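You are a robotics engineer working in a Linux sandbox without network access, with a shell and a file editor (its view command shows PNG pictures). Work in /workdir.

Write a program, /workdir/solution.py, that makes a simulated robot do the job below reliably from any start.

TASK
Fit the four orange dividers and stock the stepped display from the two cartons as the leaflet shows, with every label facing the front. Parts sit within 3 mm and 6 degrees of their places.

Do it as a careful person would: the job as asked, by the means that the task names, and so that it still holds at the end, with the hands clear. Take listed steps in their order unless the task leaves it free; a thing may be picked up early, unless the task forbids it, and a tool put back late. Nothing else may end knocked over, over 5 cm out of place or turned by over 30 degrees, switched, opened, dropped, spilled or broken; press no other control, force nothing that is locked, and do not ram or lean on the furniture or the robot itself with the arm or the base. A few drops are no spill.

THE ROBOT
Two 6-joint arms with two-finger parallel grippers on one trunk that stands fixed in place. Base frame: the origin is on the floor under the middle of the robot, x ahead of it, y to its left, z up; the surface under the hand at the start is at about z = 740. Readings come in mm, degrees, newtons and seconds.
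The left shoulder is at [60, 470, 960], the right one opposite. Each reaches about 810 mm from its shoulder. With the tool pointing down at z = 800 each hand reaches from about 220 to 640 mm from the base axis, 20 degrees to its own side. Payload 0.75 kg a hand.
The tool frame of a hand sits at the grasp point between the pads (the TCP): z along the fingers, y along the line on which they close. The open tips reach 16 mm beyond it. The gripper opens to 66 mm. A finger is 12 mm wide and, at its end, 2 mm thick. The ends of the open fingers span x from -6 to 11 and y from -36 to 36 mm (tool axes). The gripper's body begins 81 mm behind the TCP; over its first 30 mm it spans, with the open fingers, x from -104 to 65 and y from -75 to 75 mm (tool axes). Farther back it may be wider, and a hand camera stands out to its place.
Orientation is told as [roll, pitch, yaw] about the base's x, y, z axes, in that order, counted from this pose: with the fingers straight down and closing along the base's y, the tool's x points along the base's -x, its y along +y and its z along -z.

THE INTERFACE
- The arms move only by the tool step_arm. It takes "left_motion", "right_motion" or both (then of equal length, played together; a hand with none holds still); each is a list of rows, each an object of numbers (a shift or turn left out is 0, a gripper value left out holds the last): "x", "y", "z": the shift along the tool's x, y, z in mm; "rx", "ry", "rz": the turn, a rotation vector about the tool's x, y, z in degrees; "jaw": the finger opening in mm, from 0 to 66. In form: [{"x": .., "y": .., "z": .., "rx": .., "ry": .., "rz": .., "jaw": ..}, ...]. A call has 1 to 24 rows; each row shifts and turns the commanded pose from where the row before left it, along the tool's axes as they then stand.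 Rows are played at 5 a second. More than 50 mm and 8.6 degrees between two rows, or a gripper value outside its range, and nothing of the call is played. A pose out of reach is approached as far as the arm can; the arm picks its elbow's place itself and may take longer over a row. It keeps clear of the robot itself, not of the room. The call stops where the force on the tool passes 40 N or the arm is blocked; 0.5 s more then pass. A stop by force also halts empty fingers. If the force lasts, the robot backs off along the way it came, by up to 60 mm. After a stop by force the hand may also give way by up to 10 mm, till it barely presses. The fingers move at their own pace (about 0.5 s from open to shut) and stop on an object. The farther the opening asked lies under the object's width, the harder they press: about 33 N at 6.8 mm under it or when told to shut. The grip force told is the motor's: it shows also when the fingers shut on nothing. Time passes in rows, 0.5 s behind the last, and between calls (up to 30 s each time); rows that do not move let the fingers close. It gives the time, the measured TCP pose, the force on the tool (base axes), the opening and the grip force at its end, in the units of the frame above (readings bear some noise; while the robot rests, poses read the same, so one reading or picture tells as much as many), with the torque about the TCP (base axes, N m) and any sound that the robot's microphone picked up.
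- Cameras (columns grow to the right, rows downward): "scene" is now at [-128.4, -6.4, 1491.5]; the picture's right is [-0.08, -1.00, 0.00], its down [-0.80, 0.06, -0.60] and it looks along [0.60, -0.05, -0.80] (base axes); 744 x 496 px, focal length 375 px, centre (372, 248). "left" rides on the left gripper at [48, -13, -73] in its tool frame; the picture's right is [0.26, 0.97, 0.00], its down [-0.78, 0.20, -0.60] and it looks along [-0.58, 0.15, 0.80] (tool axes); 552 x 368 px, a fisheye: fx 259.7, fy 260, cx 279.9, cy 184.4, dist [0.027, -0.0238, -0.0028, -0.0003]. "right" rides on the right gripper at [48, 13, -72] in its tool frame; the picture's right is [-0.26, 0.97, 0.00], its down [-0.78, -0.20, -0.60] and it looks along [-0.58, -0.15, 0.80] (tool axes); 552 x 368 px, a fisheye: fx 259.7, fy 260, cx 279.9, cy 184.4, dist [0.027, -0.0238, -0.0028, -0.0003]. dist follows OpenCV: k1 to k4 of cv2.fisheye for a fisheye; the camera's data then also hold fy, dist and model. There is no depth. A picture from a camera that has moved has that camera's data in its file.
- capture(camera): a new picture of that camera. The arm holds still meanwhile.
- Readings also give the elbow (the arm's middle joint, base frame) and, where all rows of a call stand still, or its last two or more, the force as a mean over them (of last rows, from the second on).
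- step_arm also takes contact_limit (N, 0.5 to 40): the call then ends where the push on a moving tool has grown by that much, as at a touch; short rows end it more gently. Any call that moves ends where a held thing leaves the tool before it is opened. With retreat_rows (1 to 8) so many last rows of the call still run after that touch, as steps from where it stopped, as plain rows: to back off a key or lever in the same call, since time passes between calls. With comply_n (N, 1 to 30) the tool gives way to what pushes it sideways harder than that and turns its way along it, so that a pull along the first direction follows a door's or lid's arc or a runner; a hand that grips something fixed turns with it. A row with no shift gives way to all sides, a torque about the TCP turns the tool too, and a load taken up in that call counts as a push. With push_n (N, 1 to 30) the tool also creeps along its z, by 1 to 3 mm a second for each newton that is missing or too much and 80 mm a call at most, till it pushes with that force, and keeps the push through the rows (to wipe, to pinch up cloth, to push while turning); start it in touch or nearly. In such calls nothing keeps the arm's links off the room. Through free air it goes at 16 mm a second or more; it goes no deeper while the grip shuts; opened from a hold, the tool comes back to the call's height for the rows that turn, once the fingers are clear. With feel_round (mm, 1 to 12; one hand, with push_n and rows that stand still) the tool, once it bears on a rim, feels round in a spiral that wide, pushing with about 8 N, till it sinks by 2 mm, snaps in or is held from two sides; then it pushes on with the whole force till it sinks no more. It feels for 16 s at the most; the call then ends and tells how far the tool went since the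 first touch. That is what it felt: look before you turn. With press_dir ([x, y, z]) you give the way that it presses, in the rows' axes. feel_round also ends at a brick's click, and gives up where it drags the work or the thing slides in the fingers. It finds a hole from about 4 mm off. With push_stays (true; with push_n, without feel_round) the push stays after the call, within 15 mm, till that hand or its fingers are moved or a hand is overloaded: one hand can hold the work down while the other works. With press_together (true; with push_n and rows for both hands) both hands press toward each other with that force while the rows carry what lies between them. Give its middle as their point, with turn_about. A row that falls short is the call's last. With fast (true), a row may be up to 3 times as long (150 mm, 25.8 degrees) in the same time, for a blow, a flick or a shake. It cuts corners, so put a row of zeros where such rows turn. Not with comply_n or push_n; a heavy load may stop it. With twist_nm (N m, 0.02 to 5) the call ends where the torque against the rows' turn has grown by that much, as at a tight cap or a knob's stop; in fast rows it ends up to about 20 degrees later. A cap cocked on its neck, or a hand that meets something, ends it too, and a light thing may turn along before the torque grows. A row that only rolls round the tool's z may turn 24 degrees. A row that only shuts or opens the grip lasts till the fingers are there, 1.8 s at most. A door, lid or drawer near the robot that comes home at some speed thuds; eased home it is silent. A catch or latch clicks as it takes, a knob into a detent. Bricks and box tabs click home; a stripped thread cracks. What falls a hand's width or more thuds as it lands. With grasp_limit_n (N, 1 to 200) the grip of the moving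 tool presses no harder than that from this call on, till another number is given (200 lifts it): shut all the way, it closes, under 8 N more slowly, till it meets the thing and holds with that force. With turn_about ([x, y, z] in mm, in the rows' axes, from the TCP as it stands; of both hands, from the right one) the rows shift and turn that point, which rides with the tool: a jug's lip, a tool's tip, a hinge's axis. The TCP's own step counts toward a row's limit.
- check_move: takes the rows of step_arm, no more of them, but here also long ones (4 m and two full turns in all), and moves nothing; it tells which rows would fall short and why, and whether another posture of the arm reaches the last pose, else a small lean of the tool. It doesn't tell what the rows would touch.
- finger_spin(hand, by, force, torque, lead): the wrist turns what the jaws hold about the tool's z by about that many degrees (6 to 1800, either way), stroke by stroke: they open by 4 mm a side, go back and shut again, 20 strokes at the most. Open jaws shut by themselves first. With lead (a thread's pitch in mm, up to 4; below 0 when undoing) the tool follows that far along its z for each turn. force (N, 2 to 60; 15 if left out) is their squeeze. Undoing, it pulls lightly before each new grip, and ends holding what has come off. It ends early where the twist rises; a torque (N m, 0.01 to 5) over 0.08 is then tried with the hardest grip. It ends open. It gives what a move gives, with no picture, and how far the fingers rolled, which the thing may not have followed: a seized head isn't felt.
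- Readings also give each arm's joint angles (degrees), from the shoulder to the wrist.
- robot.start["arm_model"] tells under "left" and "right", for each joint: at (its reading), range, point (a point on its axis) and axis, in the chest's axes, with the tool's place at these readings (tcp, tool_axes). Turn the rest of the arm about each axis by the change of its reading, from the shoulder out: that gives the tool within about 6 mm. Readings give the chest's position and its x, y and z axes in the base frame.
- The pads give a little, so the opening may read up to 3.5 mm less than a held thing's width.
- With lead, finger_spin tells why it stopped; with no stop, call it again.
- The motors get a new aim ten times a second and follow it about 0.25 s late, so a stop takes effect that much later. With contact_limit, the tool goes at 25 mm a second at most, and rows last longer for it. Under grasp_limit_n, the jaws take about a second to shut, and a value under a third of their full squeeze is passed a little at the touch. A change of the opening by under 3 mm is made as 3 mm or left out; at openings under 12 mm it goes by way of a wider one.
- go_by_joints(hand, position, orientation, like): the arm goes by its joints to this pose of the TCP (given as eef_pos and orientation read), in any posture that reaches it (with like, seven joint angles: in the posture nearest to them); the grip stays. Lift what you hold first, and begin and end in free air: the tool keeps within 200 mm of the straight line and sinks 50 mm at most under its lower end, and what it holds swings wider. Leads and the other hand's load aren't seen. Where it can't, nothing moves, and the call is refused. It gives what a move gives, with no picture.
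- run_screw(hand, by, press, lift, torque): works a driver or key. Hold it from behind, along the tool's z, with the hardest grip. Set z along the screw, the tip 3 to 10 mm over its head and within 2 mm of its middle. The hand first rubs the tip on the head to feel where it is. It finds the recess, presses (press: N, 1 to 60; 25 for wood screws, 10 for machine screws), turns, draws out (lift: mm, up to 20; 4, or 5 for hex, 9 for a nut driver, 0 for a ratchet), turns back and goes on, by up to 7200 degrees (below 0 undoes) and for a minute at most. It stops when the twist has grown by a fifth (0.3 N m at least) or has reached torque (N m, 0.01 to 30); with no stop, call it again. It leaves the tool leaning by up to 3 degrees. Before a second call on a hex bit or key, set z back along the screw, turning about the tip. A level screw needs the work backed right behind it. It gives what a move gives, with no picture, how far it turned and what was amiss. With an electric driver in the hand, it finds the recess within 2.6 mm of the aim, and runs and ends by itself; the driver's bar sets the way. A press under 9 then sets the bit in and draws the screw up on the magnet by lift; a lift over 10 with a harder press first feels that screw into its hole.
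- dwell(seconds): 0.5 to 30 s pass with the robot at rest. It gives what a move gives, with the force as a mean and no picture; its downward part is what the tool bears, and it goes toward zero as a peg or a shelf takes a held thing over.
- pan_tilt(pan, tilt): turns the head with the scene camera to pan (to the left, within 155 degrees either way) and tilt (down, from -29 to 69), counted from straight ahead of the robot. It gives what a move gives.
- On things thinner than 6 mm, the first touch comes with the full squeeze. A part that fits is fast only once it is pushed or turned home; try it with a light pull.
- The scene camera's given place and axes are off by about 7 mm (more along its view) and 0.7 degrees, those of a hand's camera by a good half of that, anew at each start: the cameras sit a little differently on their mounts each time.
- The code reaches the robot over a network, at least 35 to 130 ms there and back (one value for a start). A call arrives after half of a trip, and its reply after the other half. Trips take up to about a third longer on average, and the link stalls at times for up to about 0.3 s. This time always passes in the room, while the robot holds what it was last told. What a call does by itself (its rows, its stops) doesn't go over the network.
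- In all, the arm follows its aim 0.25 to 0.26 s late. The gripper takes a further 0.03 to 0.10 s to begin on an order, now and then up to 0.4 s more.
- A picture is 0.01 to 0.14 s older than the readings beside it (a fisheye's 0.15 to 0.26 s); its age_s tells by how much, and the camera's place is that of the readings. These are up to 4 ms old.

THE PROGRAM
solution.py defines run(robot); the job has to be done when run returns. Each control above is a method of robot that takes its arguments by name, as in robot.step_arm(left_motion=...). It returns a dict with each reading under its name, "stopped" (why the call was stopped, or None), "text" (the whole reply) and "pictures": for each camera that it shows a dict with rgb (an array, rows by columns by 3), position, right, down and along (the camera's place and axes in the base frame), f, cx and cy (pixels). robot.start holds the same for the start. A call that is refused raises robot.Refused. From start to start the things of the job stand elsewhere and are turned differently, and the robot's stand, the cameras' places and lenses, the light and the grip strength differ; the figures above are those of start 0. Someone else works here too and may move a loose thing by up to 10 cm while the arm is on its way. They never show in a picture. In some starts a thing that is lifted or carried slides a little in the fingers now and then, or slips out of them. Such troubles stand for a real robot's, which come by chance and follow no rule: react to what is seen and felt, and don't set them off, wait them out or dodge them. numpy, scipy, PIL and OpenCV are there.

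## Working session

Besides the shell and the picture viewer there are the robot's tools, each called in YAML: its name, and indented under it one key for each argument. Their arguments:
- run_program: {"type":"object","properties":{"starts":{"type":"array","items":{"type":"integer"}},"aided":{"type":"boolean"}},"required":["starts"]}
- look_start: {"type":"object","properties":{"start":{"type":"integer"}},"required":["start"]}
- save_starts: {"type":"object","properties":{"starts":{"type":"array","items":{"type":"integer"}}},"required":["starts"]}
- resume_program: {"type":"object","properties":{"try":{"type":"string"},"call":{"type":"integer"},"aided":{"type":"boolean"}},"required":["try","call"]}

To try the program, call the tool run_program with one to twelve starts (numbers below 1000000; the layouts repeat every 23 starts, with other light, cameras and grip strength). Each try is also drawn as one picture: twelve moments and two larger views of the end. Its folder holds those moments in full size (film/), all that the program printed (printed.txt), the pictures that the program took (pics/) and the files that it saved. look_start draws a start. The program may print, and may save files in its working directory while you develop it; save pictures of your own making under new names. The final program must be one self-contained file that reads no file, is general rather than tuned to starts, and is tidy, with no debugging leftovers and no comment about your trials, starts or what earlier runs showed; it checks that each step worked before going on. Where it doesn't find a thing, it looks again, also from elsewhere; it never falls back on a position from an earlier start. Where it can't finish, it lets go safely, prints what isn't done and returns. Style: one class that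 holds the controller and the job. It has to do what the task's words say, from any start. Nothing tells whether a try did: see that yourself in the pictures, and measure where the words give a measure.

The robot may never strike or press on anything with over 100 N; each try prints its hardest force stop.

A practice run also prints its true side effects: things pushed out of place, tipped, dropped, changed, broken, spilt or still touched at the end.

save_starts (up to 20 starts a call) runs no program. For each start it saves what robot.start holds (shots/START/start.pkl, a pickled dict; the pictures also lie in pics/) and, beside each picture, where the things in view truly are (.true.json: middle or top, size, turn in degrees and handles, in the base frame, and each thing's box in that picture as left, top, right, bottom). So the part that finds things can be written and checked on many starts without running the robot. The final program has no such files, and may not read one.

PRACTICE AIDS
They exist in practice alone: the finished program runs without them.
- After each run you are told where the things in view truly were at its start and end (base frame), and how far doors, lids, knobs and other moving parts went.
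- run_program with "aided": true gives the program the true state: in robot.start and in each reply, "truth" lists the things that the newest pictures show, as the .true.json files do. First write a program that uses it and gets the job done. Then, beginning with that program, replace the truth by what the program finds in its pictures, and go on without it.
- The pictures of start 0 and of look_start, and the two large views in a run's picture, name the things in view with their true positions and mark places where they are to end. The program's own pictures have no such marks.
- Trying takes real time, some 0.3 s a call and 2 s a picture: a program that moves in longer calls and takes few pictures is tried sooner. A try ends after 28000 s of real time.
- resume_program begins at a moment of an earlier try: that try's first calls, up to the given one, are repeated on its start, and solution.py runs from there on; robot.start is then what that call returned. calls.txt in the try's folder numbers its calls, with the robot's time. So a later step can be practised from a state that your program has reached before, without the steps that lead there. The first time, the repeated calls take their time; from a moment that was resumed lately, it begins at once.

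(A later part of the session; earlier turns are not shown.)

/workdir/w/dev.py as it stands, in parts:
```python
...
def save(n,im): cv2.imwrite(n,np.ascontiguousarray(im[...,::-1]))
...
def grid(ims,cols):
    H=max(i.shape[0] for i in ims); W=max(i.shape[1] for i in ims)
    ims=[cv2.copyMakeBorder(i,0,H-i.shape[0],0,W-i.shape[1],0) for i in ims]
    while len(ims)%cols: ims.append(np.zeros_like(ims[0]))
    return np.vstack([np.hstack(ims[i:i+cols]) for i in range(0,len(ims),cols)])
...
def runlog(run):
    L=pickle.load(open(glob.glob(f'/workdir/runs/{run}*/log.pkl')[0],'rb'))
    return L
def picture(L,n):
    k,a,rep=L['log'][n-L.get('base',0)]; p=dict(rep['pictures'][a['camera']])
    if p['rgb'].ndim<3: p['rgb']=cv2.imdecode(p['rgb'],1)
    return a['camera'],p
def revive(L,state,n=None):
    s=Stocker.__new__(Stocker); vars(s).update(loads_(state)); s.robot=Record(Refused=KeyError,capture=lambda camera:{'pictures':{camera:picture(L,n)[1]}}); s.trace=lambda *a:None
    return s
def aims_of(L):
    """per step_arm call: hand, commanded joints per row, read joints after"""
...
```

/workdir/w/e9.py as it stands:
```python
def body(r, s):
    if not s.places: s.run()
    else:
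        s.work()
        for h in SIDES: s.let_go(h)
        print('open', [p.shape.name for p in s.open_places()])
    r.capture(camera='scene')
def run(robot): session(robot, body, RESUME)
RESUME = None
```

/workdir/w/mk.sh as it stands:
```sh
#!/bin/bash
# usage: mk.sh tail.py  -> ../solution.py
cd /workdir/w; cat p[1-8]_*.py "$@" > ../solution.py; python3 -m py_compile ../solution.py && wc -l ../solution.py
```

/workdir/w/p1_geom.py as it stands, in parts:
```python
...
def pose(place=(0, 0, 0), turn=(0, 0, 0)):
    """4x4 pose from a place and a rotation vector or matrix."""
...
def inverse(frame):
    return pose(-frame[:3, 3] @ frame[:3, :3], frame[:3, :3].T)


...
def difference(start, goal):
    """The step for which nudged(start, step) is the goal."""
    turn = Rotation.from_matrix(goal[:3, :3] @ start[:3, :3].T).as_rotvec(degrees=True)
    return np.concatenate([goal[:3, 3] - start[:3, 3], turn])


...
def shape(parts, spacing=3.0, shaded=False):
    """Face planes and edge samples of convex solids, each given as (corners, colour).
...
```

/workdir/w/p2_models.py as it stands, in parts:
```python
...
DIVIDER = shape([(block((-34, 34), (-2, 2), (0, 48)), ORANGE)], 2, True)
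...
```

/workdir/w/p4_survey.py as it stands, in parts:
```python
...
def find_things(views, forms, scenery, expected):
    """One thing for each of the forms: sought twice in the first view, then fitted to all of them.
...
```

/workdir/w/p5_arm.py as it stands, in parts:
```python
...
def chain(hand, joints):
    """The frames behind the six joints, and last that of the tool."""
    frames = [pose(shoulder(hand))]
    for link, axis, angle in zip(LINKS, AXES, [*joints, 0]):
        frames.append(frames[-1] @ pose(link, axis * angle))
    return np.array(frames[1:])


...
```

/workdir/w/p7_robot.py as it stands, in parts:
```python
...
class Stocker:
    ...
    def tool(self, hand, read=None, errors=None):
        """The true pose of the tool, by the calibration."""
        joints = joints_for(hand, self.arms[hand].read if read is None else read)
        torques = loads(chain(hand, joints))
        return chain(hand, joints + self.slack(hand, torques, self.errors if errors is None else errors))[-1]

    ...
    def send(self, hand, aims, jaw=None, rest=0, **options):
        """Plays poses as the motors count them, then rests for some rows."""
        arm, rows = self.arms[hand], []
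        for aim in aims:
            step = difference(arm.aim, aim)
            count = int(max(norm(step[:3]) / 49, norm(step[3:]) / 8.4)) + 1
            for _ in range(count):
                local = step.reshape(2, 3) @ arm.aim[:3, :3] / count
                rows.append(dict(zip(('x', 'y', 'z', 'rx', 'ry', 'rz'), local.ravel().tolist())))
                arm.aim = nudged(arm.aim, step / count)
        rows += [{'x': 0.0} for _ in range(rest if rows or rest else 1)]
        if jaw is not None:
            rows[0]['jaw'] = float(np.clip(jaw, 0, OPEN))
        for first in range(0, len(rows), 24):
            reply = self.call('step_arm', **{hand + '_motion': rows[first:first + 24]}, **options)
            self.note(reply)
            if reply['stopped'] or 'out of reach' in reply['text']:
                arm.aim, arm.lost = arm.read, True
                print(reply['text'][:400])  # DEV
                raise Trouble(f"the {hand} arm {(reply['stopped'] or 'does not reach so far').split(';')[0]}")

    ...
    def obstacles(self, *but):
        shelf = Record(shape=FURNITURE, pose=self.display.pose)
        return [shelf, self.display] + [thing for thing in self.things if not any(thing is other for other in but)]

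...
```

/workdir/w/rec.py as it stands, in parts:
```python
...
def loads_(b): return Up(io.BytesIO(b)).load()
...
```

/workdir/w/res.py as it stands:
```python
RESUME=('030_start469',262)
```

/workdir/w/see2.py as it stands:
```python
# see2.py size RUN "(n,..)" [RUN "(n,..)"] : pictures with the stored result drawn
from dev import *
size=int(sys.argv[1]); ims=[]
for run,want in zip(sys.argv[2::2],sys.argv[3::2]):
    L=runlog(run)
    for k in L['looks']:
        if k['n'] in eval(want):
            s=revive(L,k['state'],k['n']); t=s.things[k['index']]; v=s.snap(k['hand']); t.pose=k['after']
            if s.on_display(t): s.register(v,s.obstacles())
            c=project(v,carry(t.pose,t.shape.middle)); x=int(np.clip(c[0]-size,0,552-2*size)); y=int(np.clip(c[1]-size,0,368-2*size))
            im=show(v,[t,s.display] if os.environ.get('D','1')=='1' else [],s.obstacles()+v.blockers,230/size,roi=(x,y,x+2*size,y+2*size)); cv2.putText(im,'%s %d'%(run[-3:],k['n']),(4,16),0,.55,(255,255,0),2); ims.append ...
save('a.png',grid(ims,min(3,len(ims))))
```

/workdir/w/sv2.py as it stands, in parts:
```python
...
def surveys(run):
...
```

```bash
cd /workdir/w; export OMP_NUM_THREADS=1 OPENBLAS_NUM_THREADS=1; python3 mock.py "(5,)"; sed -i "s/                print(reply\['text'\]\[:400\])  # DEV/                self.trace('stop', reply['stopped'])  # DEV/" p7_robot.py; grep -n "DEV" p7_robot.py; echo "RESUME=('032_start469',354)" > res.py; ./mk.sh rec.py e9.py res.py
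```

```text
5 div:l60 div:r35 div:l35 div:r24 can:r35> can:r53 tal:l45 can:r35> can:r35 tal:l35 gel:r45 too:l14 too:l12> too:l18 tub:r35 tub:r24 glu:r24 | open 0 calls 314 45s
167:                self.trace('stop', reply['stopped'])  # DEV
2204 ../solution.py
```

resume_program:
  try: "032_start469"
  call: 354

```text
start 469: the program ran to its end; ended at 2941 s after 713 calls; force stops 3, the hardest at 42 N; side effects: none; picture: runs/033_start469/film.png
truly, at the start (base frame, mm): shelf divider middle [450.0, 46.0, 772.0], turned -96.0 degrees; shelf divider middle [445.0, -4.0, 772.0], turned -96.0 degrees; shelf divider middle [439.0, -54.0, 772.0], turned -96.0 degrees; shelf divider middle [434.0, -104.0, 772.0], turned -96.0 degrees; baby talc bottle middle [784.0, 429.0, 828.0], turned -57.0 degrees; baby talc bottle middle [780.0, 335.0, 828.0], turned -142.0 degrees; body spray can middle [617.0, -372.0, 808.0], turned -46.0 degrees; body spray can middle [593.0, -459.0, 808.0], turned -151.0 degrees; blue gel bottle middle [511.0, -436.0, 812.0], turned -36.0 degrees; mint toothpaste box middle [692.0, 388.0, 761.0], turned -88.0 degrees; mint toothpaste box middle [617.0, 390.0, 761.0], turned -97.0 degrees; cotton swab tub middle [535.0, -349.0, 787.0], turned -171.0 degrees; cotton swab tub middle [429.0, -413.0, 787.0], turned -66.0 degrees; school glue bottle middle [454.0, -326.0, 798.0], turned -161.0 degrees; divider rest middle [442.0, -29.0, 752.0], turned -96.0 degrees
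truly, at the end (base frame, mm): shelf divider middle [561.0, 32.0, 776.0], turned -90.0 degrees; shelf divider middle [649.0, -127.0, 810.0], turned -90.0 degrees; shelf divider middle [649.0, 32.0, 810.0], turned -90.0 degrees; shelf divider middle [561.0, -127.0, 776.0], turned -90.0 degrees; baby talc bottle middle [649.0, 80.0, 870.0], turned -90.0 degrees; baby talc bottle middle [649.0, 168.0, 870.0], turned -90.0 degrees; body spray can middle [649.0, -9.0, 850.0], turned -89.0 degrees; body spray can middle [255.0, -591.0, 764.0], turned 89.0 degrees; blue gel bottle middle [650.0, -172.0, 854.0], turned -91.0 degrees; mint toothpaste box middle [562.0, 123.0, 769.0], turned -90.0 degrees; mint toothpaste box middle [561.0, 124.0, 802.0], turned -90.0 degrees; cotton swab tub middle [562.0, -10.0, 795.0], turned -90.0 degrees; cotton swab tub middle [561.0, -85.0, 795.0], turned -91.0 degrees; school glue bottle middle [560.0, -172.0, 806.0], turned -90.0 degrees; shallow carton middle [523.0, -394.0, 757.0], turned -106.0 degrees
Looking again: the can is not where it was.
Looking again: the can is not where it was.
Looking again: the can is not where it was.
Looking again: the can is not where it was.
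Looking again: the can is not where it was.
Looking again: the can is not where it was.
Looking again: the can is not where it was.
Looking again: the left arm stopped in row 14 (left hand): the force on the tool passed its limit at 40 N (the readings are from after the stop).
Looking again: the left arm stopped in row 10 (left hand): the force on the tool passed its limit at 42 N (the readings are from after the stop).
Looking again: the right arm stopped in row 8 (right hand): the held thing left the tool.
Looking again: the right arm stopped in row 6 (right hand): the held thing left the tool.
open ['can']
calls 1067 time 2126
 legs 17
```

```bash
cd /workdir/w; export OMP_NUM_THREADS=1 OPENBLAS_NUM_THREADS=1; grep -v "hop\|reach\|lift" ../runs/033_start469/trace.txt | sed 's/survey.*\(can[_L]* \[[^]]*\]\).*/survey \1/' | cut -c1-150 | head -80; ls ../runs/033_start469/pics | grep scene.png
```

```text
#354 survey can_L [876.  48. 741.]
Looking again: the can is not where it was.
#370 survey can_L [875.  28. 741.]
Looking again: the can is not where it was.
#386 survey can_L [875.  27. 741.]
Looking again: the can is not where it was.
#402 survey can_L [875.  27. 740.]
Looking again: the can is not where it was.
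#418 survey can_L [875.  27. 741.]
Looking again: the can is not where it was.
#434 survey can_L [876.  26. 741.]
Looking again: the can is not where it was.
#450 survey can_L [876.  26. 741.]
Looking again: the can is not where it was.
#466 survey can_L [876.  34. 741.]
   #483 look talc True m 0.73 l 0.85  
#483 leg talc left pitch 53 az -50 [ -3.08   3.67 160.61] to [653.  85. 785.] True 2.2 t 726
   #486 look talc True m 0.59 l 0.26  
   #490 held jaw 42.3 first moved [ 0.   0.1  0.  -0.   0.   0. ] lean 0.2 
   #495 held jaw 42.3 m 0.65 l 0.86 moved [-0.4 -0.4 -0.3 -0.1 -0.1 -0.2] lean 1.3 
   #502 held jaw 42.3 m 0.67 l 0.87 moved [ 0.2  0.3  0.7 -0.3  0.1 -0.5] lean 0.0 
   #507 look talc True m 0.69 l 0.87  OFF [ 1.6  0.4 -0.2 -0.6]
#507 leg talc left pitch 45 az -30 [ -3.67   2.12 161.24] to [653.  85. 785.] True 1.1 t 766
   #509 look talc True m 0.62 l 0.12  OFF [ 1.9  0.7 -0.4 -0.3]
   #513 held jaw 42.3 first moved [ 0.  -0.4  0.   0.1  0.  -0.1] lean 0.2 
   #519 held jaw 42.3 m 0.61 l 0.97 moved [ 0.3  0.1 -0.   0.   0.1 -0. ] lean 0.2 
   #525 held jaw 42.3 m 0.60 l 0.97 moved [-0.2 -0.1  0.2  0.  -0.1  0.1] lean 0.0 
   #529 look talc True m 0.73 l 0.87  OFF [-0.3  0.5 -0.3  0.2]
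   #532 look gel True m 0.59 l 0.86  
#532 leg gel right pitch 35 az 20 [ 0.  0. 78.] to [ 655. -166.  785.] True 0.4 t 806
   #535 look gel True m 0.53 l 0.88  
   #539 held jaw 50.0 first moved [-0.  -0.   0.1  0.  -0.  -0. ] lean 0.2 
   #543 held jaw 50.0 m 0.53 l 0.78 moved [-1.2  1.9  0.1 -0.3 -0.2  0.2] lean 0.8 
   #549 held jaw 50.0 m 0.48 l 0.76 moved [ 0.1 -0.1 -0.1  0.1 -0.9 -0. ] lean 0.9 
   #554 look gel True m 0.61 l 0.85  OFF [ 1.3  0.3  0.1 -0.3]
   #557 look talc True m 0.69 l 0.87  
#557 leg talc left pitch 72 az 20 [ -5.36  -1.95 158.85] to [653. 173. 785.] True 3.1 t 858
   #561 look talc True m 0.46 l 0.47  
   #566 held jaw 42.3 first moved [ 0.  -0.   0.  -0.1 -0.   0.2] lean 0.5 
   #572 held jaw 42.3 m 0.27 l 0.81 moved [-0.3  0.1  3.  -0.4 -5.6 -0.3] lean 8.9 
     stop stopped in row 14 (left hand): the force on the tool passed its limit at 40 N (the readings are from after the stop); the commanded pose is 
Looking again: the left arm stopped in row 14 (left hand): the force on the tool passed its limit at 40 N (the readings are from after the stop).
   #581 held jaw 44.8 m 0.18 l 0.00 moved [-1.9 -0.9  1.8  0.1 32.3 -0.5] lean 23.7 
   #588 held jaw 39.5 m 0.28 l 0.00 moved [-4.1  0.2 -5.9 -0.  -5.5  0.2] lean 2.0 
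   #594 held jaw 39.5 m 0.38 l 0.58 moved [-2.9  0.  -3.8  0.  -4.6  0.3] lean 4.6 
   #600 held jaw 38.8 m 0.27 l 0.54 moved [ 1.2  0.5 -7.9  0.2 -6.9 -0.8] lean 9.8 
   #603 held jaw 38.8 m 0.33 l 0.52 moved [ 0.3  0.1 -0.4  0.  -0.1 -0.1] lean 9.1 
#610 survey can_L [ 267. -588.  740.]
   #627 look talc True m 0.72 l 0.83  
#627 leg talc left pitch 66 az 20 [ -5.15  -1.87 159.44] to [653. 173. 785.] True 2.1 t 1088
   #630 look talc True m 0.45 l 0.28  
   #634 held jaw 42.3 first moved [-0.  -0.   0.  -0.2 -0.   0.6] lean 0.8 
   #640 held jaw 42.3 m 0.38 l 0.74 moved [ 0.1 -0.  -0.5  0.2 -7.   0.2] lean 10.0 
     stop stopped in row 10 (left hand): the force on the tool passed its limit at 42 N (the readings are from after the stop); the commanded pose is 
Looking again: the left arm stopped in row 10 (left hand): the force on the tool passed its limit at 42 N (the readings are from after the stop).
   #648 held jaw 43.0 m 0.26 l 0.66 moved [-2.4 -0.4 -3.7  0.6  8.  -0.7] lean 12.8 
     stop stopped in row 6 (left hand): the force on the tool passed its limit at 40 N (the readings are from after the stop); the commanded pose is n
   #655 held jaw 42.3 m 0.43 l 0.68 moved [ -3.1   0.5  -0.6   0.6 -10.3   0.2] lean 18.0 
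   #659 held jaw 42.3 m 0.45 l 0.67 moved [-0.3 -0.   0.2  0.7  1.   0.7] lean 1.0 
#666 survey can_L [ 269. -587.  741.]
   #683 look talc True m 0.61 l 0.88  
#683 leg talc left pitch 35 az 0 [ -3.44   0.   161.91] to [653. 173. 785.] True 0.4 t 1287
   #689 look talc True m 0.54 l 0.72  
   #693 held jaw 41.3 first moved [ 0.  -0.3  0.   0.1 -0.  -0.1] lean 0.2 
   #697 held jaw 41.3 m 0.54 l 0.90 moved [-0.1 -0.   0.  -0.1  0.1 -0.2] lean 0.3 
   #704 held jaw 41.3 m 0.57 l 0.89 moved [-0.2  0.   0.  -0.  -0.1  0. ] lean 0.2 
   #709 look talc True m 0.70 l 0.88  OFF [ 0.4 -2.  -0.2 -0.7]
#709 leg talc left pitch 35 az -30 [ -2.98   1.72 161.91] to [653. 173. 785.] True 0.3 t 1335
   #711 look talc True m 0.62 l 0.22  OFF [ 0.4 -1.6 -0.3 -0.7]
   #715 held jaw 42.3 first moved [ 0.   0.  -0.   0.2 -0.  -0.1] lean 0.3 
   #721 held jaw 42.3 m 0.67 l 0.96 moved [-0.2 -0.3 -0.   0.1 -0.3  0.1] lean 0.6 
   #725 held jaw 42.3 m 0.66 l 0.96 moved [ 0.1  0.1 -0.2  0.  -0.2  0.1] lean 0.1 
   #729 look talc True m 0.70 l 0.89  OFF [ 1.4 -2.1 -0.3 -0.2]
#729 leg talc left pitch 35 az -29 [ -2.98   1.72 161.91] to [652. 174. 785.] True 0.3 t 1368
   #731 look talc True m 0.59 l 0.35  OFF [ 1.5 -1.9 -0.4 -0.3]
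   #735 held jaw 42.3 first moved [-0.1 -0.3 -0.   0.3 -0.  -0.2] lean 0.4 
   #740 held jaw 42.3 m 0.68 l 0.96 moved [ 0.3 -0.2  0.4  0.   0.1 -0.1] lean 0.0 
   #744 look talc True m 0.69 l 0.88  OFF [ 0.3  0.4 -0.3  0. ]
   #746 look toothpaste True m 0.82 l 0.95  
#746 leg toothpaste left pitch 14 az 90 [-4.4  0.  36. ] to [565. 128. 751.] True 3.2 t 1398
1131_scene.png
402_scene.png
419_scene.png
436_scene.png
453_scene.png
470_scene.png
487_scene.png
503_scene.png
519_scene.png
667_scene.png
724_scene.png
907_scene.png
964_scene.png
```

```bash
cd /workdir/w; export OMP_NUM_THREADS=1 OPENBLAS_NUM_THREADS=1; python3 - <<'E'
from dev import *
L=runlog('033')
for a in aims_of(L):
    if 562<a.n<582 or 634<a.n<656: print(a.n,len(a.cmd),'jaw',a.jaw,'F',a.force,'pos',chain(a.hand,a.read)[-1][:3,3].round(),'cmd',chain(a.hand,a.cmd[-1])[-1][:3,3].round(),'q',a.read.round(0),'lag',(a.cmd[-1]-a.read).round(1),(a.stopped or '')[:18])
E
D=1 python3 see2.py 180 033 "(566,572,581,634,640,648)"; cat p5_arm.py
```

```text
563 6 jaw 66.1 F [-7.1  1.6  1.2] pos [773. 331. 900.] cmd [774. 334. 903.] q [ -3.  55.  57. -92.  29. 104.] lag [ 0.1 -0.3  0.   0.2 -0.7  0.5] 
564 8 jaw 66.1 F [-8.7  0.8  2. ] pos [773. 333. 900.] cmd [775. 336. 903.] q [ -3.  55.  58. -94.  29. 105.] lag [ 0.1 -0.3 -0.4  1.5 -0.5 -0.6] 
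565 7 jaw 42.3 F [-8.7  0.9  2.5] pos [774. 332. 900.] cmd [775. 336. 903.] q [ -3.  55.  57. -92.  29. 104.] lag [ 0.2 -0.4  0.3 -0.3 -0.4  1. ] 
567 6 jaw 42.3 F [ 1.3  0.3 -5.4] pos [776. 334. 943.] cmd [776. 336. 980.] q [ -3.  52.  56. -83.  28.  93.] lag [ 0.1 -2.9 -0.  -0.3 -0.1  1.1] 
568 4 jaw 42.3 F [ 1.  -0.3 -5.4] pos [777. 363. 968.] cmd [ 777.  364. 1006.] q [ -0.  50.  55. -77.  31.  87.] lag [ 0.  -2.9 -0.3  0.6 -0.2 -0.1] 
569 12 jaw 42.3 F [ 8.7 -0.1 -0.5] pos [ 688.  343. 1175.] cmd [ 679.  341. 1197.] q [ -3.  22.  64. -51.  36.  56.] lag [-0.5 -2.2  0.1  1.5 -0.4 -1. ] 
570 22 jaw 42.3 F [-6.6  6.4 -2.5] pos [ 643.  156. 1042.] cmd [ 644.  156. 1050.] q [-43.  43.  55.  76.  60. -90.] lag [-0.   0.  -0.7  1.1  0.3 -0.3] 
571 7 jaw 42.3 F [ 0.5 -2.2 11.3] pos [ 646.  157. 1020.] cmd [643. 155. 998.] q [-43.  45.  58.  81.  59. -97.] lag [-0.1  1.   1.4 -0.5 -0.4 -0.7] 
573 9 jaw 42.3 F [-10.1   7.5  25.5] pos [ 646.  162. 1010.] cmd [638. 157. 950.] q [-42.  44.  58.  76.  57. -96.] lag [-0.4  3.4  1.9 -3.4 -0.9  1.1] 
574 16 jaw 42.3 F [ 1.2 -2.5  1.5] pos [ 648.  164. 1011.] cmd [633. 154. 916.] q [-42.  44.  58.  76.  57. -96.] lag [-1.2  5.9  3.1 -3.1 -1.1 -0.4] stopped in row 14 
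575 8 jaw 42.3 F [2.1 0.1 1.6] pos [ 648.  164. 1011.] cmd [ 648.  164. 1011.] q [-42.  44.  58.  76.  57. -96.] lag [-0.   0.   0.   0.2  0.  -0.1] 
576 6 jaw 42.3 F [ 4.5 -4.2 -2.7] pos [ 644.  159. 1013.] cmd [ 644.  159. 1027.] q [-42.  44.  56.  70.  58. -91.] lag [ 0.  -0.9 -0.3  0.6 -0.1 -0.3] 
577 11 jaw 42.3 F [ 8.4 -7.9 -0.9] pos [ 627.  165. 1131.] cmd [ 623.  168. 1154.] q [-42.  39.  39.  57.  68. -66.] lag [-0.1 -1.9 -0.2  0.3 -0.4  0. ] 
578 18 jaw 42.3 F [10.7 -0.9 -1. ] pos [ 692.  335. 1149.] cmd [ 686.  335. 1168.] q [ -3.  24.  66. -56.  36.  57.] lag [-0.2 -1.9  0.4  0.3 -0.9  0.2] 
579 16 jaw 44.1 F [-11.6   4.3  24.9] pos [ 781.  374. 1009.] cmd [775. 358. 942.] q [  1.  48.  54. -85.  32.  81.] lag [-1.5  3.7  2.   2.4 -0.7  8.8] 
580 7 jaw 44.8 F [-3.9  9.3 33.5] pos [ 789.  385. 1003.] cmd [770. 331. 910.] q [  1.  49.  55. -91.  29.  84.] lag [-4.5  4.8  3.4  3.3 -0.6 11. ] 
635 6 jaw 42.3 F [ 1.1  0.6 -6.9] pos [746. 328. 940.] cmd [747. 326. 986.] q [ -0.  53.  50. -68.  48.  85.] lag [-0.1 -3.2 -0.9 -0.4  0.2  0. ] 
636 4 jaw 42.3 F [ 4.   0.2 -5.7] pos [747. 355. 966.] cmd [ 747.  354. 1010.] q [  2.  52.  47. -65.  51.  82.] lag [ 0.  -3.  -1.1 -0.1  0.3 -0.1] 
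637 11 jaw 42.3 F [10.8 -0.6 -0.1] pos [ 658.  332. 1171.] cmd [ 646.  329. 1199.] q [ -0.  25.  55. -53.  58.  61.] lag [-0.2 -2.9  0.4 -0.7 -0.1  0.1] 
638 22 jaw 42.3 F [-2.5  3.6 -1.8] pos [ 643.  157. 1038.] cmd [ 643.  157. 1054.] q [-42.  44.  49.  66.  62. -82.] lag [-0.1 -1.  -0.2  1.  -0.2 -0.6] 
639 7 jaw 42.3 F [-0.8 -2.4 14.1] pos [ 645.  157. 1019.] cmd [ 643.  156. 1004.] q [-42.  45.  54.  72.  59. -90.] lag [-0.   0.4  1.2 -1.1 -0.7 -0.1] 
641 8 jaw 42.0 F [-9.   5.3 28.3] pos [ 651.  163. 1012.] cmd [644. 156. 961.] q [-41.  45.  52.  64.  58. -85.] lag [-0.3  2.9  1.2 -3.9 -0.4  0.6] 
642 16 jaw 42.0 F [ 3.1 -1.4  2.2] pos [ 651.  163. 1013.] cmd [636. 155. 918.] q [-41.  44.  52.  64.  58. -85.] lag [-0.9  5.4  3.7 -3.4 -0.8 -2. ] stopped in row 10 
643 8 jaw 42.0 F [ 2.5 -1.4  1.5] pos [ 651.  163. 1013.] cmd [ 651.  163. 1013.] q [-41.  44.  52.  64.  58. -85.] lag [0. 0. 0. 0. 0. 0.] 
644 5 jaw 42.0 F [-2.8  3.  -5. ] pos [ 645.  157. 1017.] cmd [ 645.  157. 1033.] q [-41.  44.  49.  58.  60. -80.] lag [-0.  -1.  -0.3  0.8 -0.2 -0.4] 
645 24 jaw 42.0 F [10.5  0.2 -0.1] pos [ 661.  327. 1157.] cmd [ 655.  324. 1175.] q [ -0.  26.  57. -58.  58.  62.] lag [-0.3 -1.9  0.2  0.3 -0.6 -0.1] 
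646 16 jaw 42.3 F [-16.4   4.3  24.9] pos [ 750.  357. 1014.] cmd [747. 349. 953.] q [  3.  49.  48. -74.  52.  77.] lag [-1.1  3.7  1.1  3.8 -1.   5.6] 
647 8 jaw 43.0 F [-0.2  8.3 35.5] pos [ 760.  364. 1011.] cmd [743. 321. 921.] q [  3.  50.  49. -78.  47.  79.] lag [-3.8  4.8  2.7  5.2 -0.1  7.4] 
649 15 jaw 43.0 F [-6.1  0.   0.4] pos [ 760.  369. 1010.] cmd [725. 297. 844.] q [  4.  50.  50. -79.  47.  78.] lag [-6.9  9.6  4.2  8.9 -1.8 17.3] stopped in row 6 (
650 8 jaw 42.7 F [-4.  -0.4  0.6] pos [ 760.  370. 1011.] cmd [ 760.  369. 1010.] q [  4.  50.  50. -79.  47.  78.] lag [-0.1  0.1 -0.2  0.1  0.1  0.2] 
651 7 jaw 42.7 F [-1.4  4.   6.3] pos [ 758.  364. 1014.] cmd [ 753.  339. 1003.] q [  3.  49.  48. -74.  47.  77.] lag [-2.   0.7 -0.2  1.7  0.8 -0.4] 
652 12 jaw 42.3 F [ 1.1 -0.9 -5.7] pos [ 688.  333. 1186.] cmd [ 684.  338. 1210.] q [ -0.  32.  43. -52.  58.  49.] lag [ 0.5 -0.3 -3.3  0.5  1.2 -2.2] 
653 24 jaw 42.3 F [-0.6 -0.7  2.8] pos [275. -80. 900.] cmd [274. -81. 911.] q [ -87.   52.   63.   74.   78. -101.] lag [ 0.1 -1.2 -0.7 -1.6 -0.   0.9] 
654 5 jaw 42.3 F [0.4 3.  1.3] pos [266. -84. 900.] cmd [262. -87. 913.] q [ -88.   53.   64.   76.   78. -103.] lag [-0.3 -1.6 -0.5 -1.7 -0.3  0.6] 


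# ------------------------------------------------------------------ the arms

SIDES = {'left': 1, 'right': -1}
LINKS = ((0, 0, 0), (0, 0, 0), (60, 0, 300), (0, 0, 200), (0, 0, 100), (0, 0, 70), (0, 0, 129.8))
AXES = np.array([Z, Y, Y, Z, Y, Z, Z])
UPPER_ARM, FOREARM, HAND = np.hypot(60, 300), 300.0, 199.8
CRANK = np.degrees(np.arctan2(60, 300))
# Weight (N) and its centre for the link behind each joint.
WEIGHTS = np.array([0, 9.8, 7.4, 0, 1.2, 5.9])
CENTRES = np.array([(0, 0, 0, 1), (20, 0, 200, 1), (0, 0, 130, 1), (0, 0, 0, 1), (0, 0, 50, 1), (-15, 0, 30, 1)])
COMMAND_RANGE = ((-170, -90, 14, -170, 7, -172), (170, 69.9, 160, 170, 124, 172))


def shoulder(hand):
    return np.array([60.0, 470 * SIDES[hand], 960])


def chain(hand, joints):
    """The frames behind the six joints, and last that of the tool."""
    frames = [pose(shoulder(hand))]
    for link, axis, angle in zip(LINKS, AXES, [*joints, 0]):
        frames.append(frames[-1] @ pose(link, axis * angle))
    return np.array(frames[1:])


def loads(frames, carried=0.0):
    """The torque (N m) that the weight of the arm and of what it carries puts on each joint."""
    centres = np.einsum('jab,jb->ja', frames[:6, :3], CENTRES)
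    levers = (np.triu(WEIGHTS * np.ones((6, 1)))[..., None] * (centres - frames[:6, None, :3, 3])).sum(1)
    levers += carried * (frames[6, :3, 3] - frames[:6, :3, 3])
    axes = np.einsum('jab,jb->ja', frames[:6, :3, :3], AXES[:6])
    return (levers[:, 0] * axes[:, 1] - levers[:, 1] * axes[:, 0]) / 1000


def wrist_of(tool):
    return tool[..., :3, 3] - HAND * tool[..., :3, 2]


def joints_for(hand, tool):
    """Joint angles for one tool pose or many; the arm is straight where it can't reach."""
    x, y, z = np.moveaxis(wrist_of(tool) - shoulder(hand), -1, 0)
    waist = np.arctan2(y, x)
    stretch = (x * x + y * y + z * z - UPPER_ARM ** 2 - FOREARM ** 2) / (2 * UPPER_ARM * FOREARM)
    elbow = np.arccos(np.clip(stretch, -1, 1))
    upper = np.arctan2(np.hypot(x, y), z) - np.arctan2(FOREARM * np.sin(elbow), UPPER_ARM + FOREARM * np.cos(elbow))
    out = np.stack([np.cos(waist), np.sin(waist), 0 * waist], -1)
    along = out * np.sin(upper + elbow)[..., None] + Z * np.cos(upper + elbow)[..., None]
    across = np.cross(Z, out)
    m = np.stack([np.cross(across, along), across, along], -2) @ tool[..., :3, :3]
    angles = [waist, upper, elbow, np.arctan2(m[..., 1, 2], m[..., 0, 2]),
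              np.arccos(np.clip(m[..., 2, 2], -1, 1)), np.arctan2(m[..., 2, 1], -m[..., 2, 0])]
    return np.degrees(np.stack(angles, -1)) + [0, -CRANK, CRANK, 0, 0, 0]


def tool_pose(place, azimuth, pitch, roll=0.0):
    """Fingers down, leant forward by pitch and sideways by roll, then turned to the azimuth."""
    return pose(place, Z * azimuth) @ pose(turn=X * roll) @ pose(turn=Y * (180 - pitch))


def pulled_in(hand, tool):
    """The tool pose moved level toward the shoulder as far as the arm's reach asks."""
    arm = wrist_of(tool) - shoulder(hand)
    room = np.sqrt(max(590 ** 2 - arm[2] ** 2, 1)) - max(0, -0.2 * arm[2])
    return shifted(tool, -unit(arm * [1, 1, 0]) * max(0, norm(arm[:2]) - room))


def raised(hand, tool, height):
    """The tool pose higher up, and nearer to the shoulder where the arm would else have to stretch."""
    arm = wrist_of(tool) - shoulder(hand)
    room = np.sqrt(max(max(norm(arm), 590) ** 2 - (arm[2] + height) ** 2, 1))
    return shifted(tool, Z * height - unit(arm * [1, 1, 0]) * max(0, norm(arm[:2]) - room))


def shoulder_load(joints, carried):
    """What loads gives for the shoulder, nearly, for many postures at once."""
    _, upper, elbow, roll, wrist, _ = np.moveaxis(np.radians(joints), -1, 0)
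    fore = upper + elbow
    hand = np.sin(fore) * np.cos(wrist) + np.cos(fore) * np.sin(wrist) * np.cos(roll)
    return ((6.31 + 0.3 * carried) * np.sin(upper) + (1.07 + 0.06 * carried) * np.cos(upper)
            + (3.09 + 0.3 * carried) * np.sin(fore) + (0.65 + 0.2 * carried) * hand)


def strain(joints, carried=0.0):
    """A cost that grows toward the joints' limits, the straight elbow and wrist, and all that the shoulder can lift."""
    room = np.minimum(joints - [-120, -50, 21, -135, 13, -160], [120, 69.3, 150, 135, 120, 160] - joints)
    effort = 4 * np.maximum(shoulder_load(joints, carried) - 10.3, 0) ** 2
    return np.where(room.min(-1) > 0, np.exp(-np.abs(room) / [5, 4, 8, 25, 10, 15]).sum(-1) + effort, np.inf)


def sag(torques):
    """The joints stick: at rest each lies within a band about its aim. This is the middle of that band."""
    return np.array([0, -0.8, -0.5, 0, -0.2, 0]) + torques * [0, 0.18, 0.18, 0.6, 1.0, 0]


def drag(torques):
    """Half the width of the band within which each joint sticks."""
    return np.array([0.13, 0.2, 0.4, 0.25, 0.15, 0.25]) + np.abs(torques) * [0, 0.095, 0, 0.3, 0.4, 0]


def skin(xs, ys, zs, spacing=13):
    """Points on the faces of a block."""
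    points = block(*(np.linspace(low, high, int((high - low) / spacing) + 2) for low, high in (xs, ys, zs)))
    return points[(np.isin(points[:, 0], xs)) | np.isin(points[:, 1], ys) | np.isin(points[:, 2], zs)]


HAND_SKIN = np.vstack([skin((-20, 23), (-75, 75), (-103, -80), 10), skin((23, 65), (-24, 24), (-92, -68), 10),
                       skin((-104, -30), (-25, 25), (-138, -100)), skin((-38, 38), (-38, 38), (-220, -103), 20)])
ARM_SKIN = skin((-35, 35), (-35, 35), (60, 300), 35)
FINGER_SKIN = FINGERS[1].edge[::3]


def arm_points(frames, jaw):
    finger = FINGER_SKIN + Y * jaw / 2
    hand = np.vstack([finger, finger * [1, -1, 1], HAND_SKIN])
    return np.vstack([carry(frames[-1], hand), carry(frames[2], ARM_SKIN)])


def cheapest_way(costs):
    """The nodes from the first to the second along the cheapest edges; None if there is no way."""
    total, before = dijkstra(np.where(np.isfinite(costs), costs, 0), indices=0, return_predecessors=True)
    way = [1]
    while np.isfinite(total[1]) and way[-1]:
        way.append(before[way[-1]])
    return way[::-1] if np.isfinite(total[1]) else None
```

View /workdir/w/a.png

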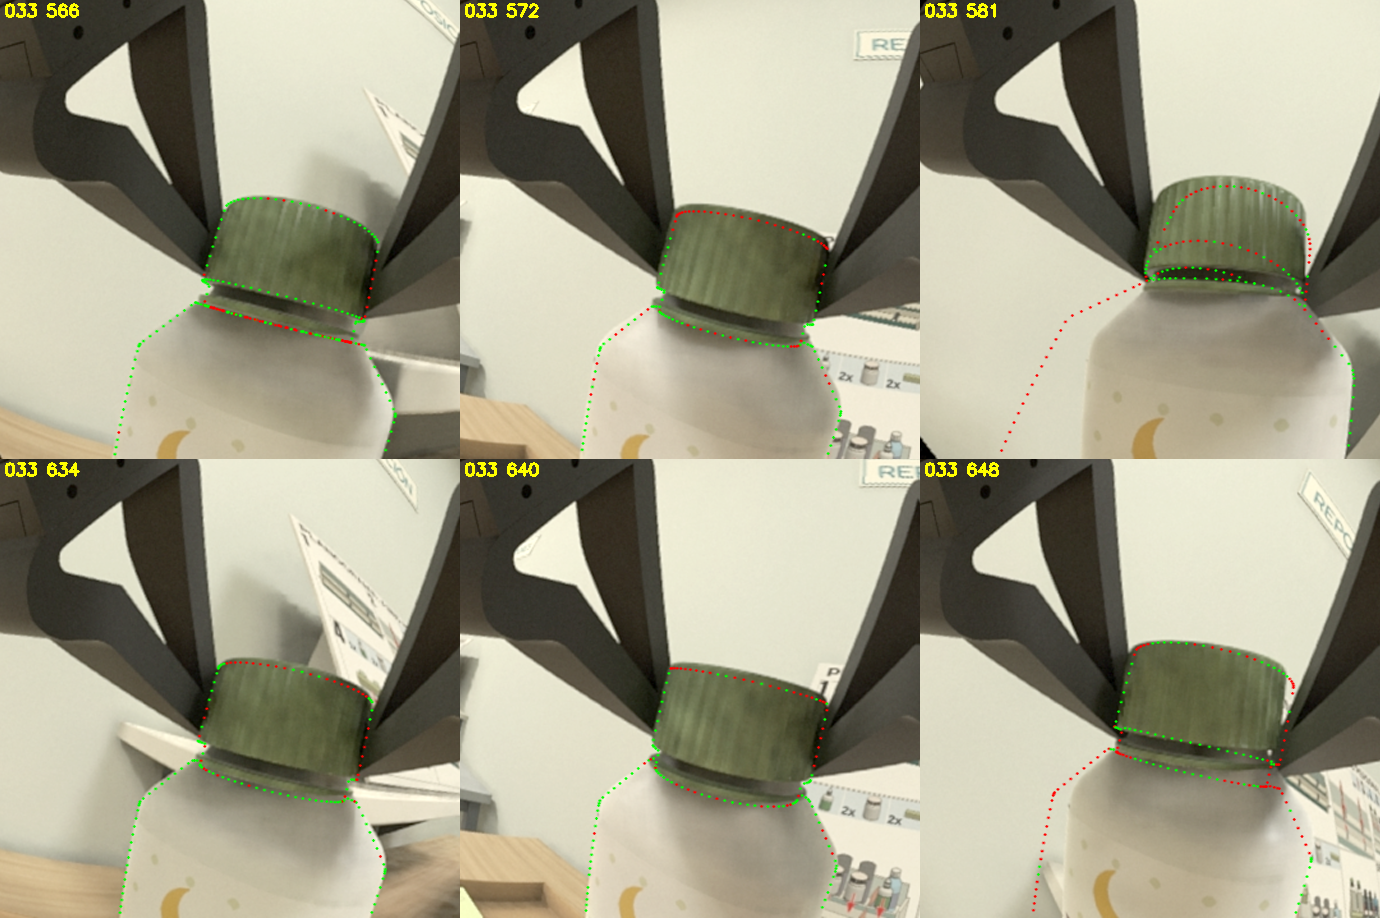

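```bash
cd /workdir/w; export OMP_NUM_THREADS=1 OPENBLAS_NUM_THREADS=1; cat > tl.py <<'E'
from dev import *
rows=[]
for d in sorted(glob.glob('../runs/028_*')+glob.glob('../runs/03*')):
    run=os.path.basename(d); L=runlog(run); A=aims_of(L); H=[k for k in L['looks'] if k['kind']=='held']
    for a,b in zip(H,H[1:]):
        if not a['args'][0] or b['args'][0]: continue
        st=loads_(b['state']); t=st['things'][b['index']]
        if t.shape.upright or t.shape is DIVIDER: continue
        calls=[x for x in A if a['n']<x.n<b['n'] and x.hand==a['hand']]
        if not calls: continue
        T=np.array([chain(a['hand'],q)[-1] for x in calls for q in x.cmd]); up=T[0][2,:3]
        axis=T[:,:3,:3]@up; tilt=np.degrees(np.arccos(np.clip(axis[:,2],-1,1)))
        s=revive(L,b['state'],b['n']); new=inverse(s.tool(b['hand']))@b['after']
        mv=difference(t.in_hand,new)
        rows.append((t.shape.name,round(tilt.max()),mv[4].round(1),round(np.degrees(np.arccos(-T[0][2,2]))),run[:3]+run[-4:],b['n'],round(T[:,2,3].max())))
for name in ('talc','can','gel','tub','glue','toothpaste'):
    r=[x for x in rows if x[0]==name]; print(name,len(r))
    for lo,hi in ((0,10),(10,20),(20,30),(30,45),(45,180)):
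        v=[x for x in r if lo<=x[1]<hi]
        if v: print('  tilt',lo,hi,len(v),'median |swing| %.1f'%np.median([abs(x[2]) for x in v]),[(x[1],float(x[2]),x[3],x[4],x[5]) for x in v if abs(x[2])>3][:6])
E
python3 tl.py
```

```text
talc 84
  tilt 0 10 65 median |swing| 0.1 [(9, -4.9, 73, '030t469', 580), (8, -7.3, 68, '030t469', 624)]
  tilt 10 20 15 median |swing| 0.1 []
  tilt 20 30 1 median |swing| 0.2 []
  tilt 30 45 3 median |swing| 5.6 [(30, -5.6, 73, '033t469', 572), (33, -7.0, 68, '033t469', 640)]
can 107
  tilt 0 10 58 median |swing| 0.2 []
  tilt 10 20 40 median |swing| 0.3 []
  tilt 20 30 6 median |swing| 0.1 []
  tilt 30 45 1 median |swing| 0.4 []
  tilt 45 180 2 median |swing| 0.7 []
gel 38
  tilt 0 10 14 median |swing| 0.0 []
  tilt 10 20 22 median |swing| 0.1 [(11, -3.5, 34, '028t238', 681), (14, 11.1, 33, '031t469', 872)]
  tilt 20 30 1 median |swing| 0.3 []
  tilt 30 45 1 median |swing| 8.0 [(30, 8.0, 30, '031t469', 789)]
tub 84
  tilt 0 10 76 median |swing| 0.1 []
  tilt 10 20 7 median |swing| 0.1 []
  tilt 20 30 1 median |swing| 0.1 []
glue 32
  tilt 0 10 32 median |swing| 0.1 []
toothpaste 90
  tilt 0 10 74 median |swing| 0.1 []
  tilt 10 20 14 median |swing| 0.2 [(16, -3.4, 25, '030t463', 415)]
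  tilt 20 30 2 median |swing| 0.5 []
```

```bash
cd /workdir/w; export OMP_NUM_THREADS=1 OPENBLAS_NUM_THREADS=1; cat sv2.py; cat > sv3.py <<'E'
from dev import *
import dev
L=runlog(sys.argv[1]); n0=int(sys.argv[2]); s=revive(L,L['states'][n0]); base=L.get('base',0)
caps=[n+base for n,(k,a,_) in enumerate(L['log']) if k=='capture' and n+base>n0][:7]; ims=[]
for n in caps:
    c,p=picture(L,n); im=p['rgb']; ims.append(cv2.resize(im if c=='scene' else im[::-1,::-1],(552,368)))
save('a.png',grid(ims,3))
E
python3 sv3.py 033 370
```

```text
from dev import *
import dev
def surveys(run):
    L=runlog(run); log=L['log']; base=L.get('base',0)
    for n in sorted(L['states']):
        caps=[i for i in range(n+1,min(n+40,base+len(log))) if log[i-base][0]=='capture'][:7]
        if len(caps)==7 and [log[i-base][1]['camera'] for i in caps]==['scene']+['left']*3+['right']*3 and not any(n<k<caps[0] for k in L['states']):
            s=revive(L,L['states'][n]); views=[]
            if not s.places: continue
            before=[t for t in s.things if not t.home]
            s.things=[t for t in s.things if t.home]
            for i in caps:
                s.note([r for k,_,r in log[:i-base] if k!='capture'][-1]); c,p=picture(L,i)
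                if c=='scene':
                    v=make_view(p); v.pose=v.guess=s.display.pose@s.head; v.firm=firmness(4,4,4,.4,.4,.4); fit([v],[s.display],[],s.obstacles(),(5,5,3,3,2,2))
                else: s.robot.capture=lambda camera:{'pictures':{camera:p}}; v=s.snap(c)
                views.append(v)
            w=list(STOCK)
            for t in s.things: w.remove(t.shape)
            ex=[]
            for f in w: ex.append(next((t for t in before if t.shape is f and t not in ex),None))
            nxt=[k for k in sorted(L['states']) if k>n]
            old=[t for t in loads_(L['states'][nxt[0]])['things'] if not t.home] if nxt else []
            yield n,s,views,w,ex,old
if __name__=='__main__':
  for run in sys.argv[2:]:
    for k,(n,s,views,w,ex,old) in enumerate(surveys(run)):
        if sys.argv[1]!='all' and n not in eval(sys.argv[1]) and k not in eval(sys.argv[1]): continue
        t0=time.time(); found=find_things(views,w,s.obstacles(),ex); out=[]
        for f in found:
            c=[norm(t.pose[:2,3]-f.pose[:2,3]) for t in old if t.shape is f.shape]
            d=min(c) if c else 999
            out.append('%s%s %.0f'%((f.shape.name or '')[:3],'_L'*bool(f.shape.upright),d)+(' %s h%.0f m%.2f'%(f.pose[:3,3].round(),heading(f.pose),f.match) if d>6 else ''))
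        print(run,n,*out,'%.0fs'%(time.time()-t0),sep=' | ',flush=True)
```

View /workdir/w/a.png

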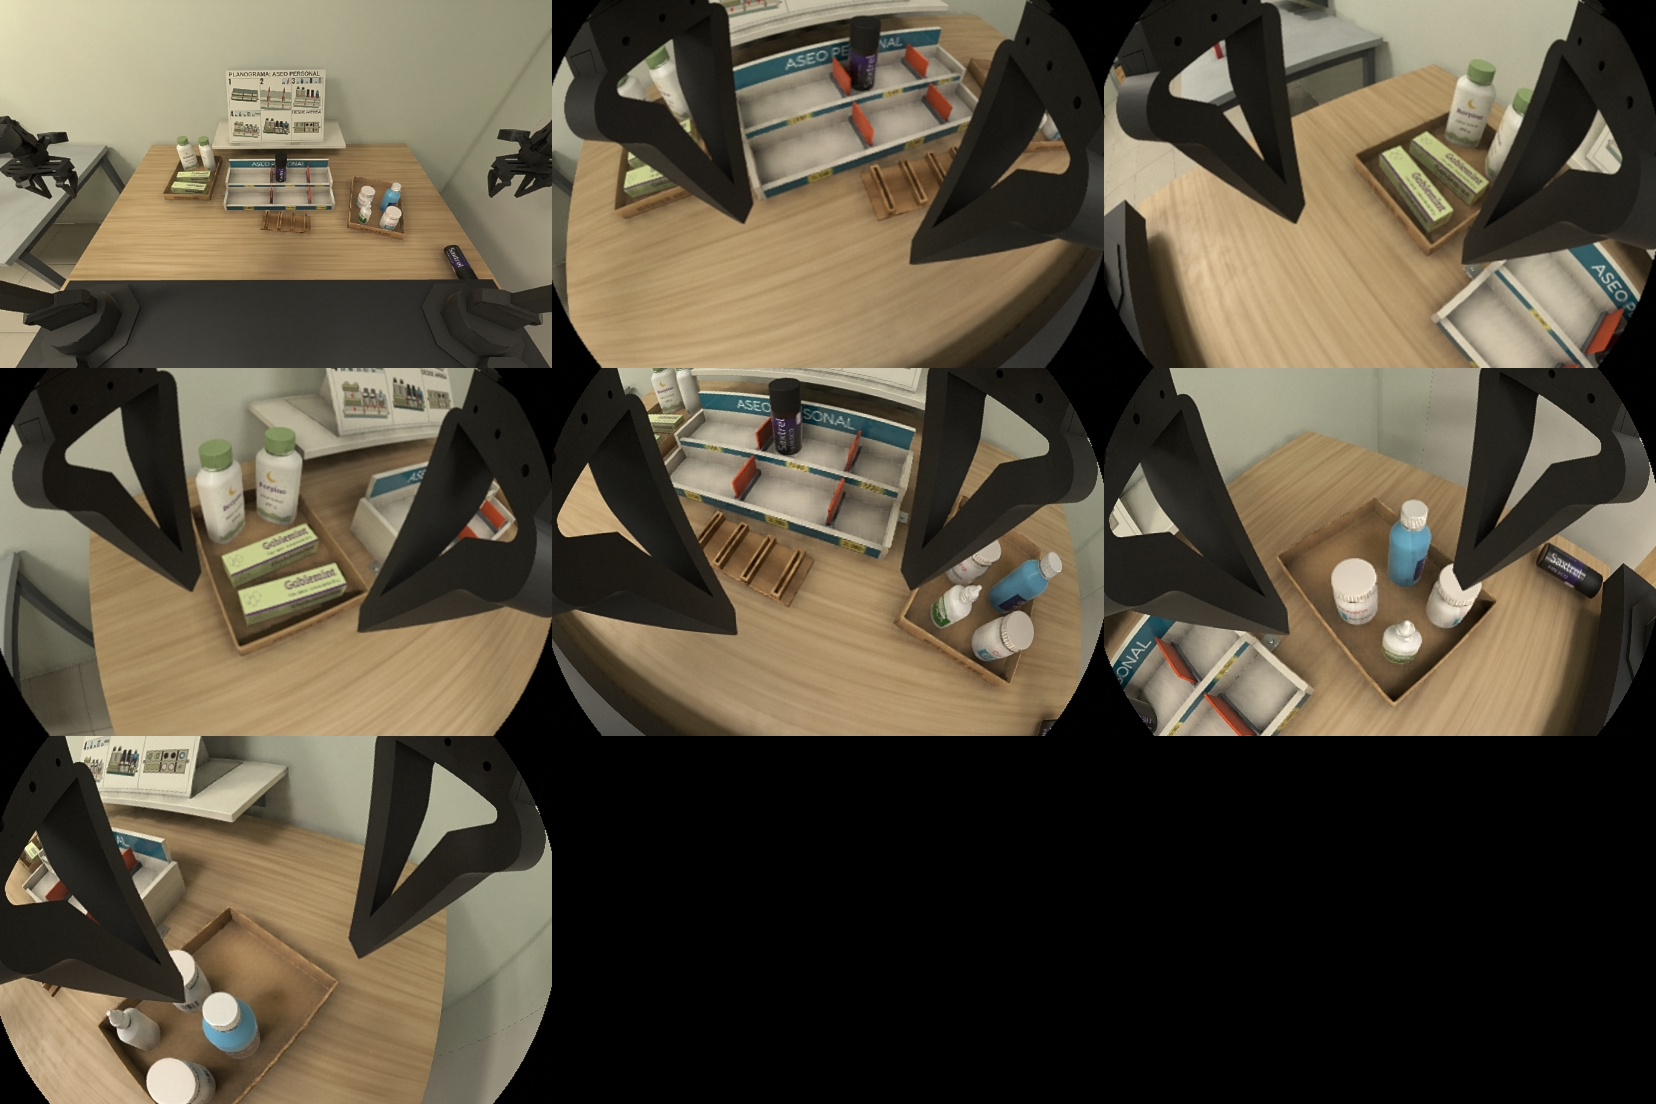

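```bash
cd /workdir/w; export OMP_NUM_THREADS=1 OPENBLAS_NUM_THREADS=1; cat > sv4.py <<'E'
from sv2 import *
import dev
_fit=dev.fit; _bs=dev.best_stand
def bs(canvases,form,scenery,near=None):
    T=[]
    def f(views,shown,*a,**k): _fit(views,shown,*a,**k); T.append(shown[0])
    dev.fit=f; out=_bs(canvases,form,scenery,near); dev.fit=_fit
    if form.name==sys.argv[3] and len(canvases)>1: print('  L' if form.upright else '  S','near' if near is not None else 'any',*['%s g%.0f m%.2f |'%(t.pose[:2,3].round(),t.gain,t.match) for t in T])
    return out
dev.best_stand=bs
for n,s,views,w,ex,old in surveys(sys.argv[1]):
    if n in eval(sys.argv[2]): print(n); find_things(views,w,s.obstacles(),ex)
E
python3 sv4.py 033 "(354,370,610)" can
```

```text
354
  S near [ 182. -508.] g4048 m0.13 |
  L any [875.  44.] g8963 m0.21 | [875.  63.] g8979 m0.19 | [875.  79.] g8697 m0.22 | [875.  50.] g9189 m0.24 | [876.  48.] g9196 m0.25 |
370
  S near [ 175. -510.] g3988 m0.09 |
  L any [875.  64.] g8812 m0.19 | [875.  41.] g8985 m0.26 | [875.  28.] g9238 m0.24 | [875.  17.] g8961 m0.25 | [875.  70.] g8656 m0.17 |
610
  S near [ 182. -508.] g4022 m0.14 |
  L any [ 267. -588.] g6702 m0.37 | [ 262. -588.] g6464 m0.34 | [ 268. -587.] g6677 m0.35 | [ 260. -587.] g6423 m0.29 | [875.  -2.] g6412 m0.26 |
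```

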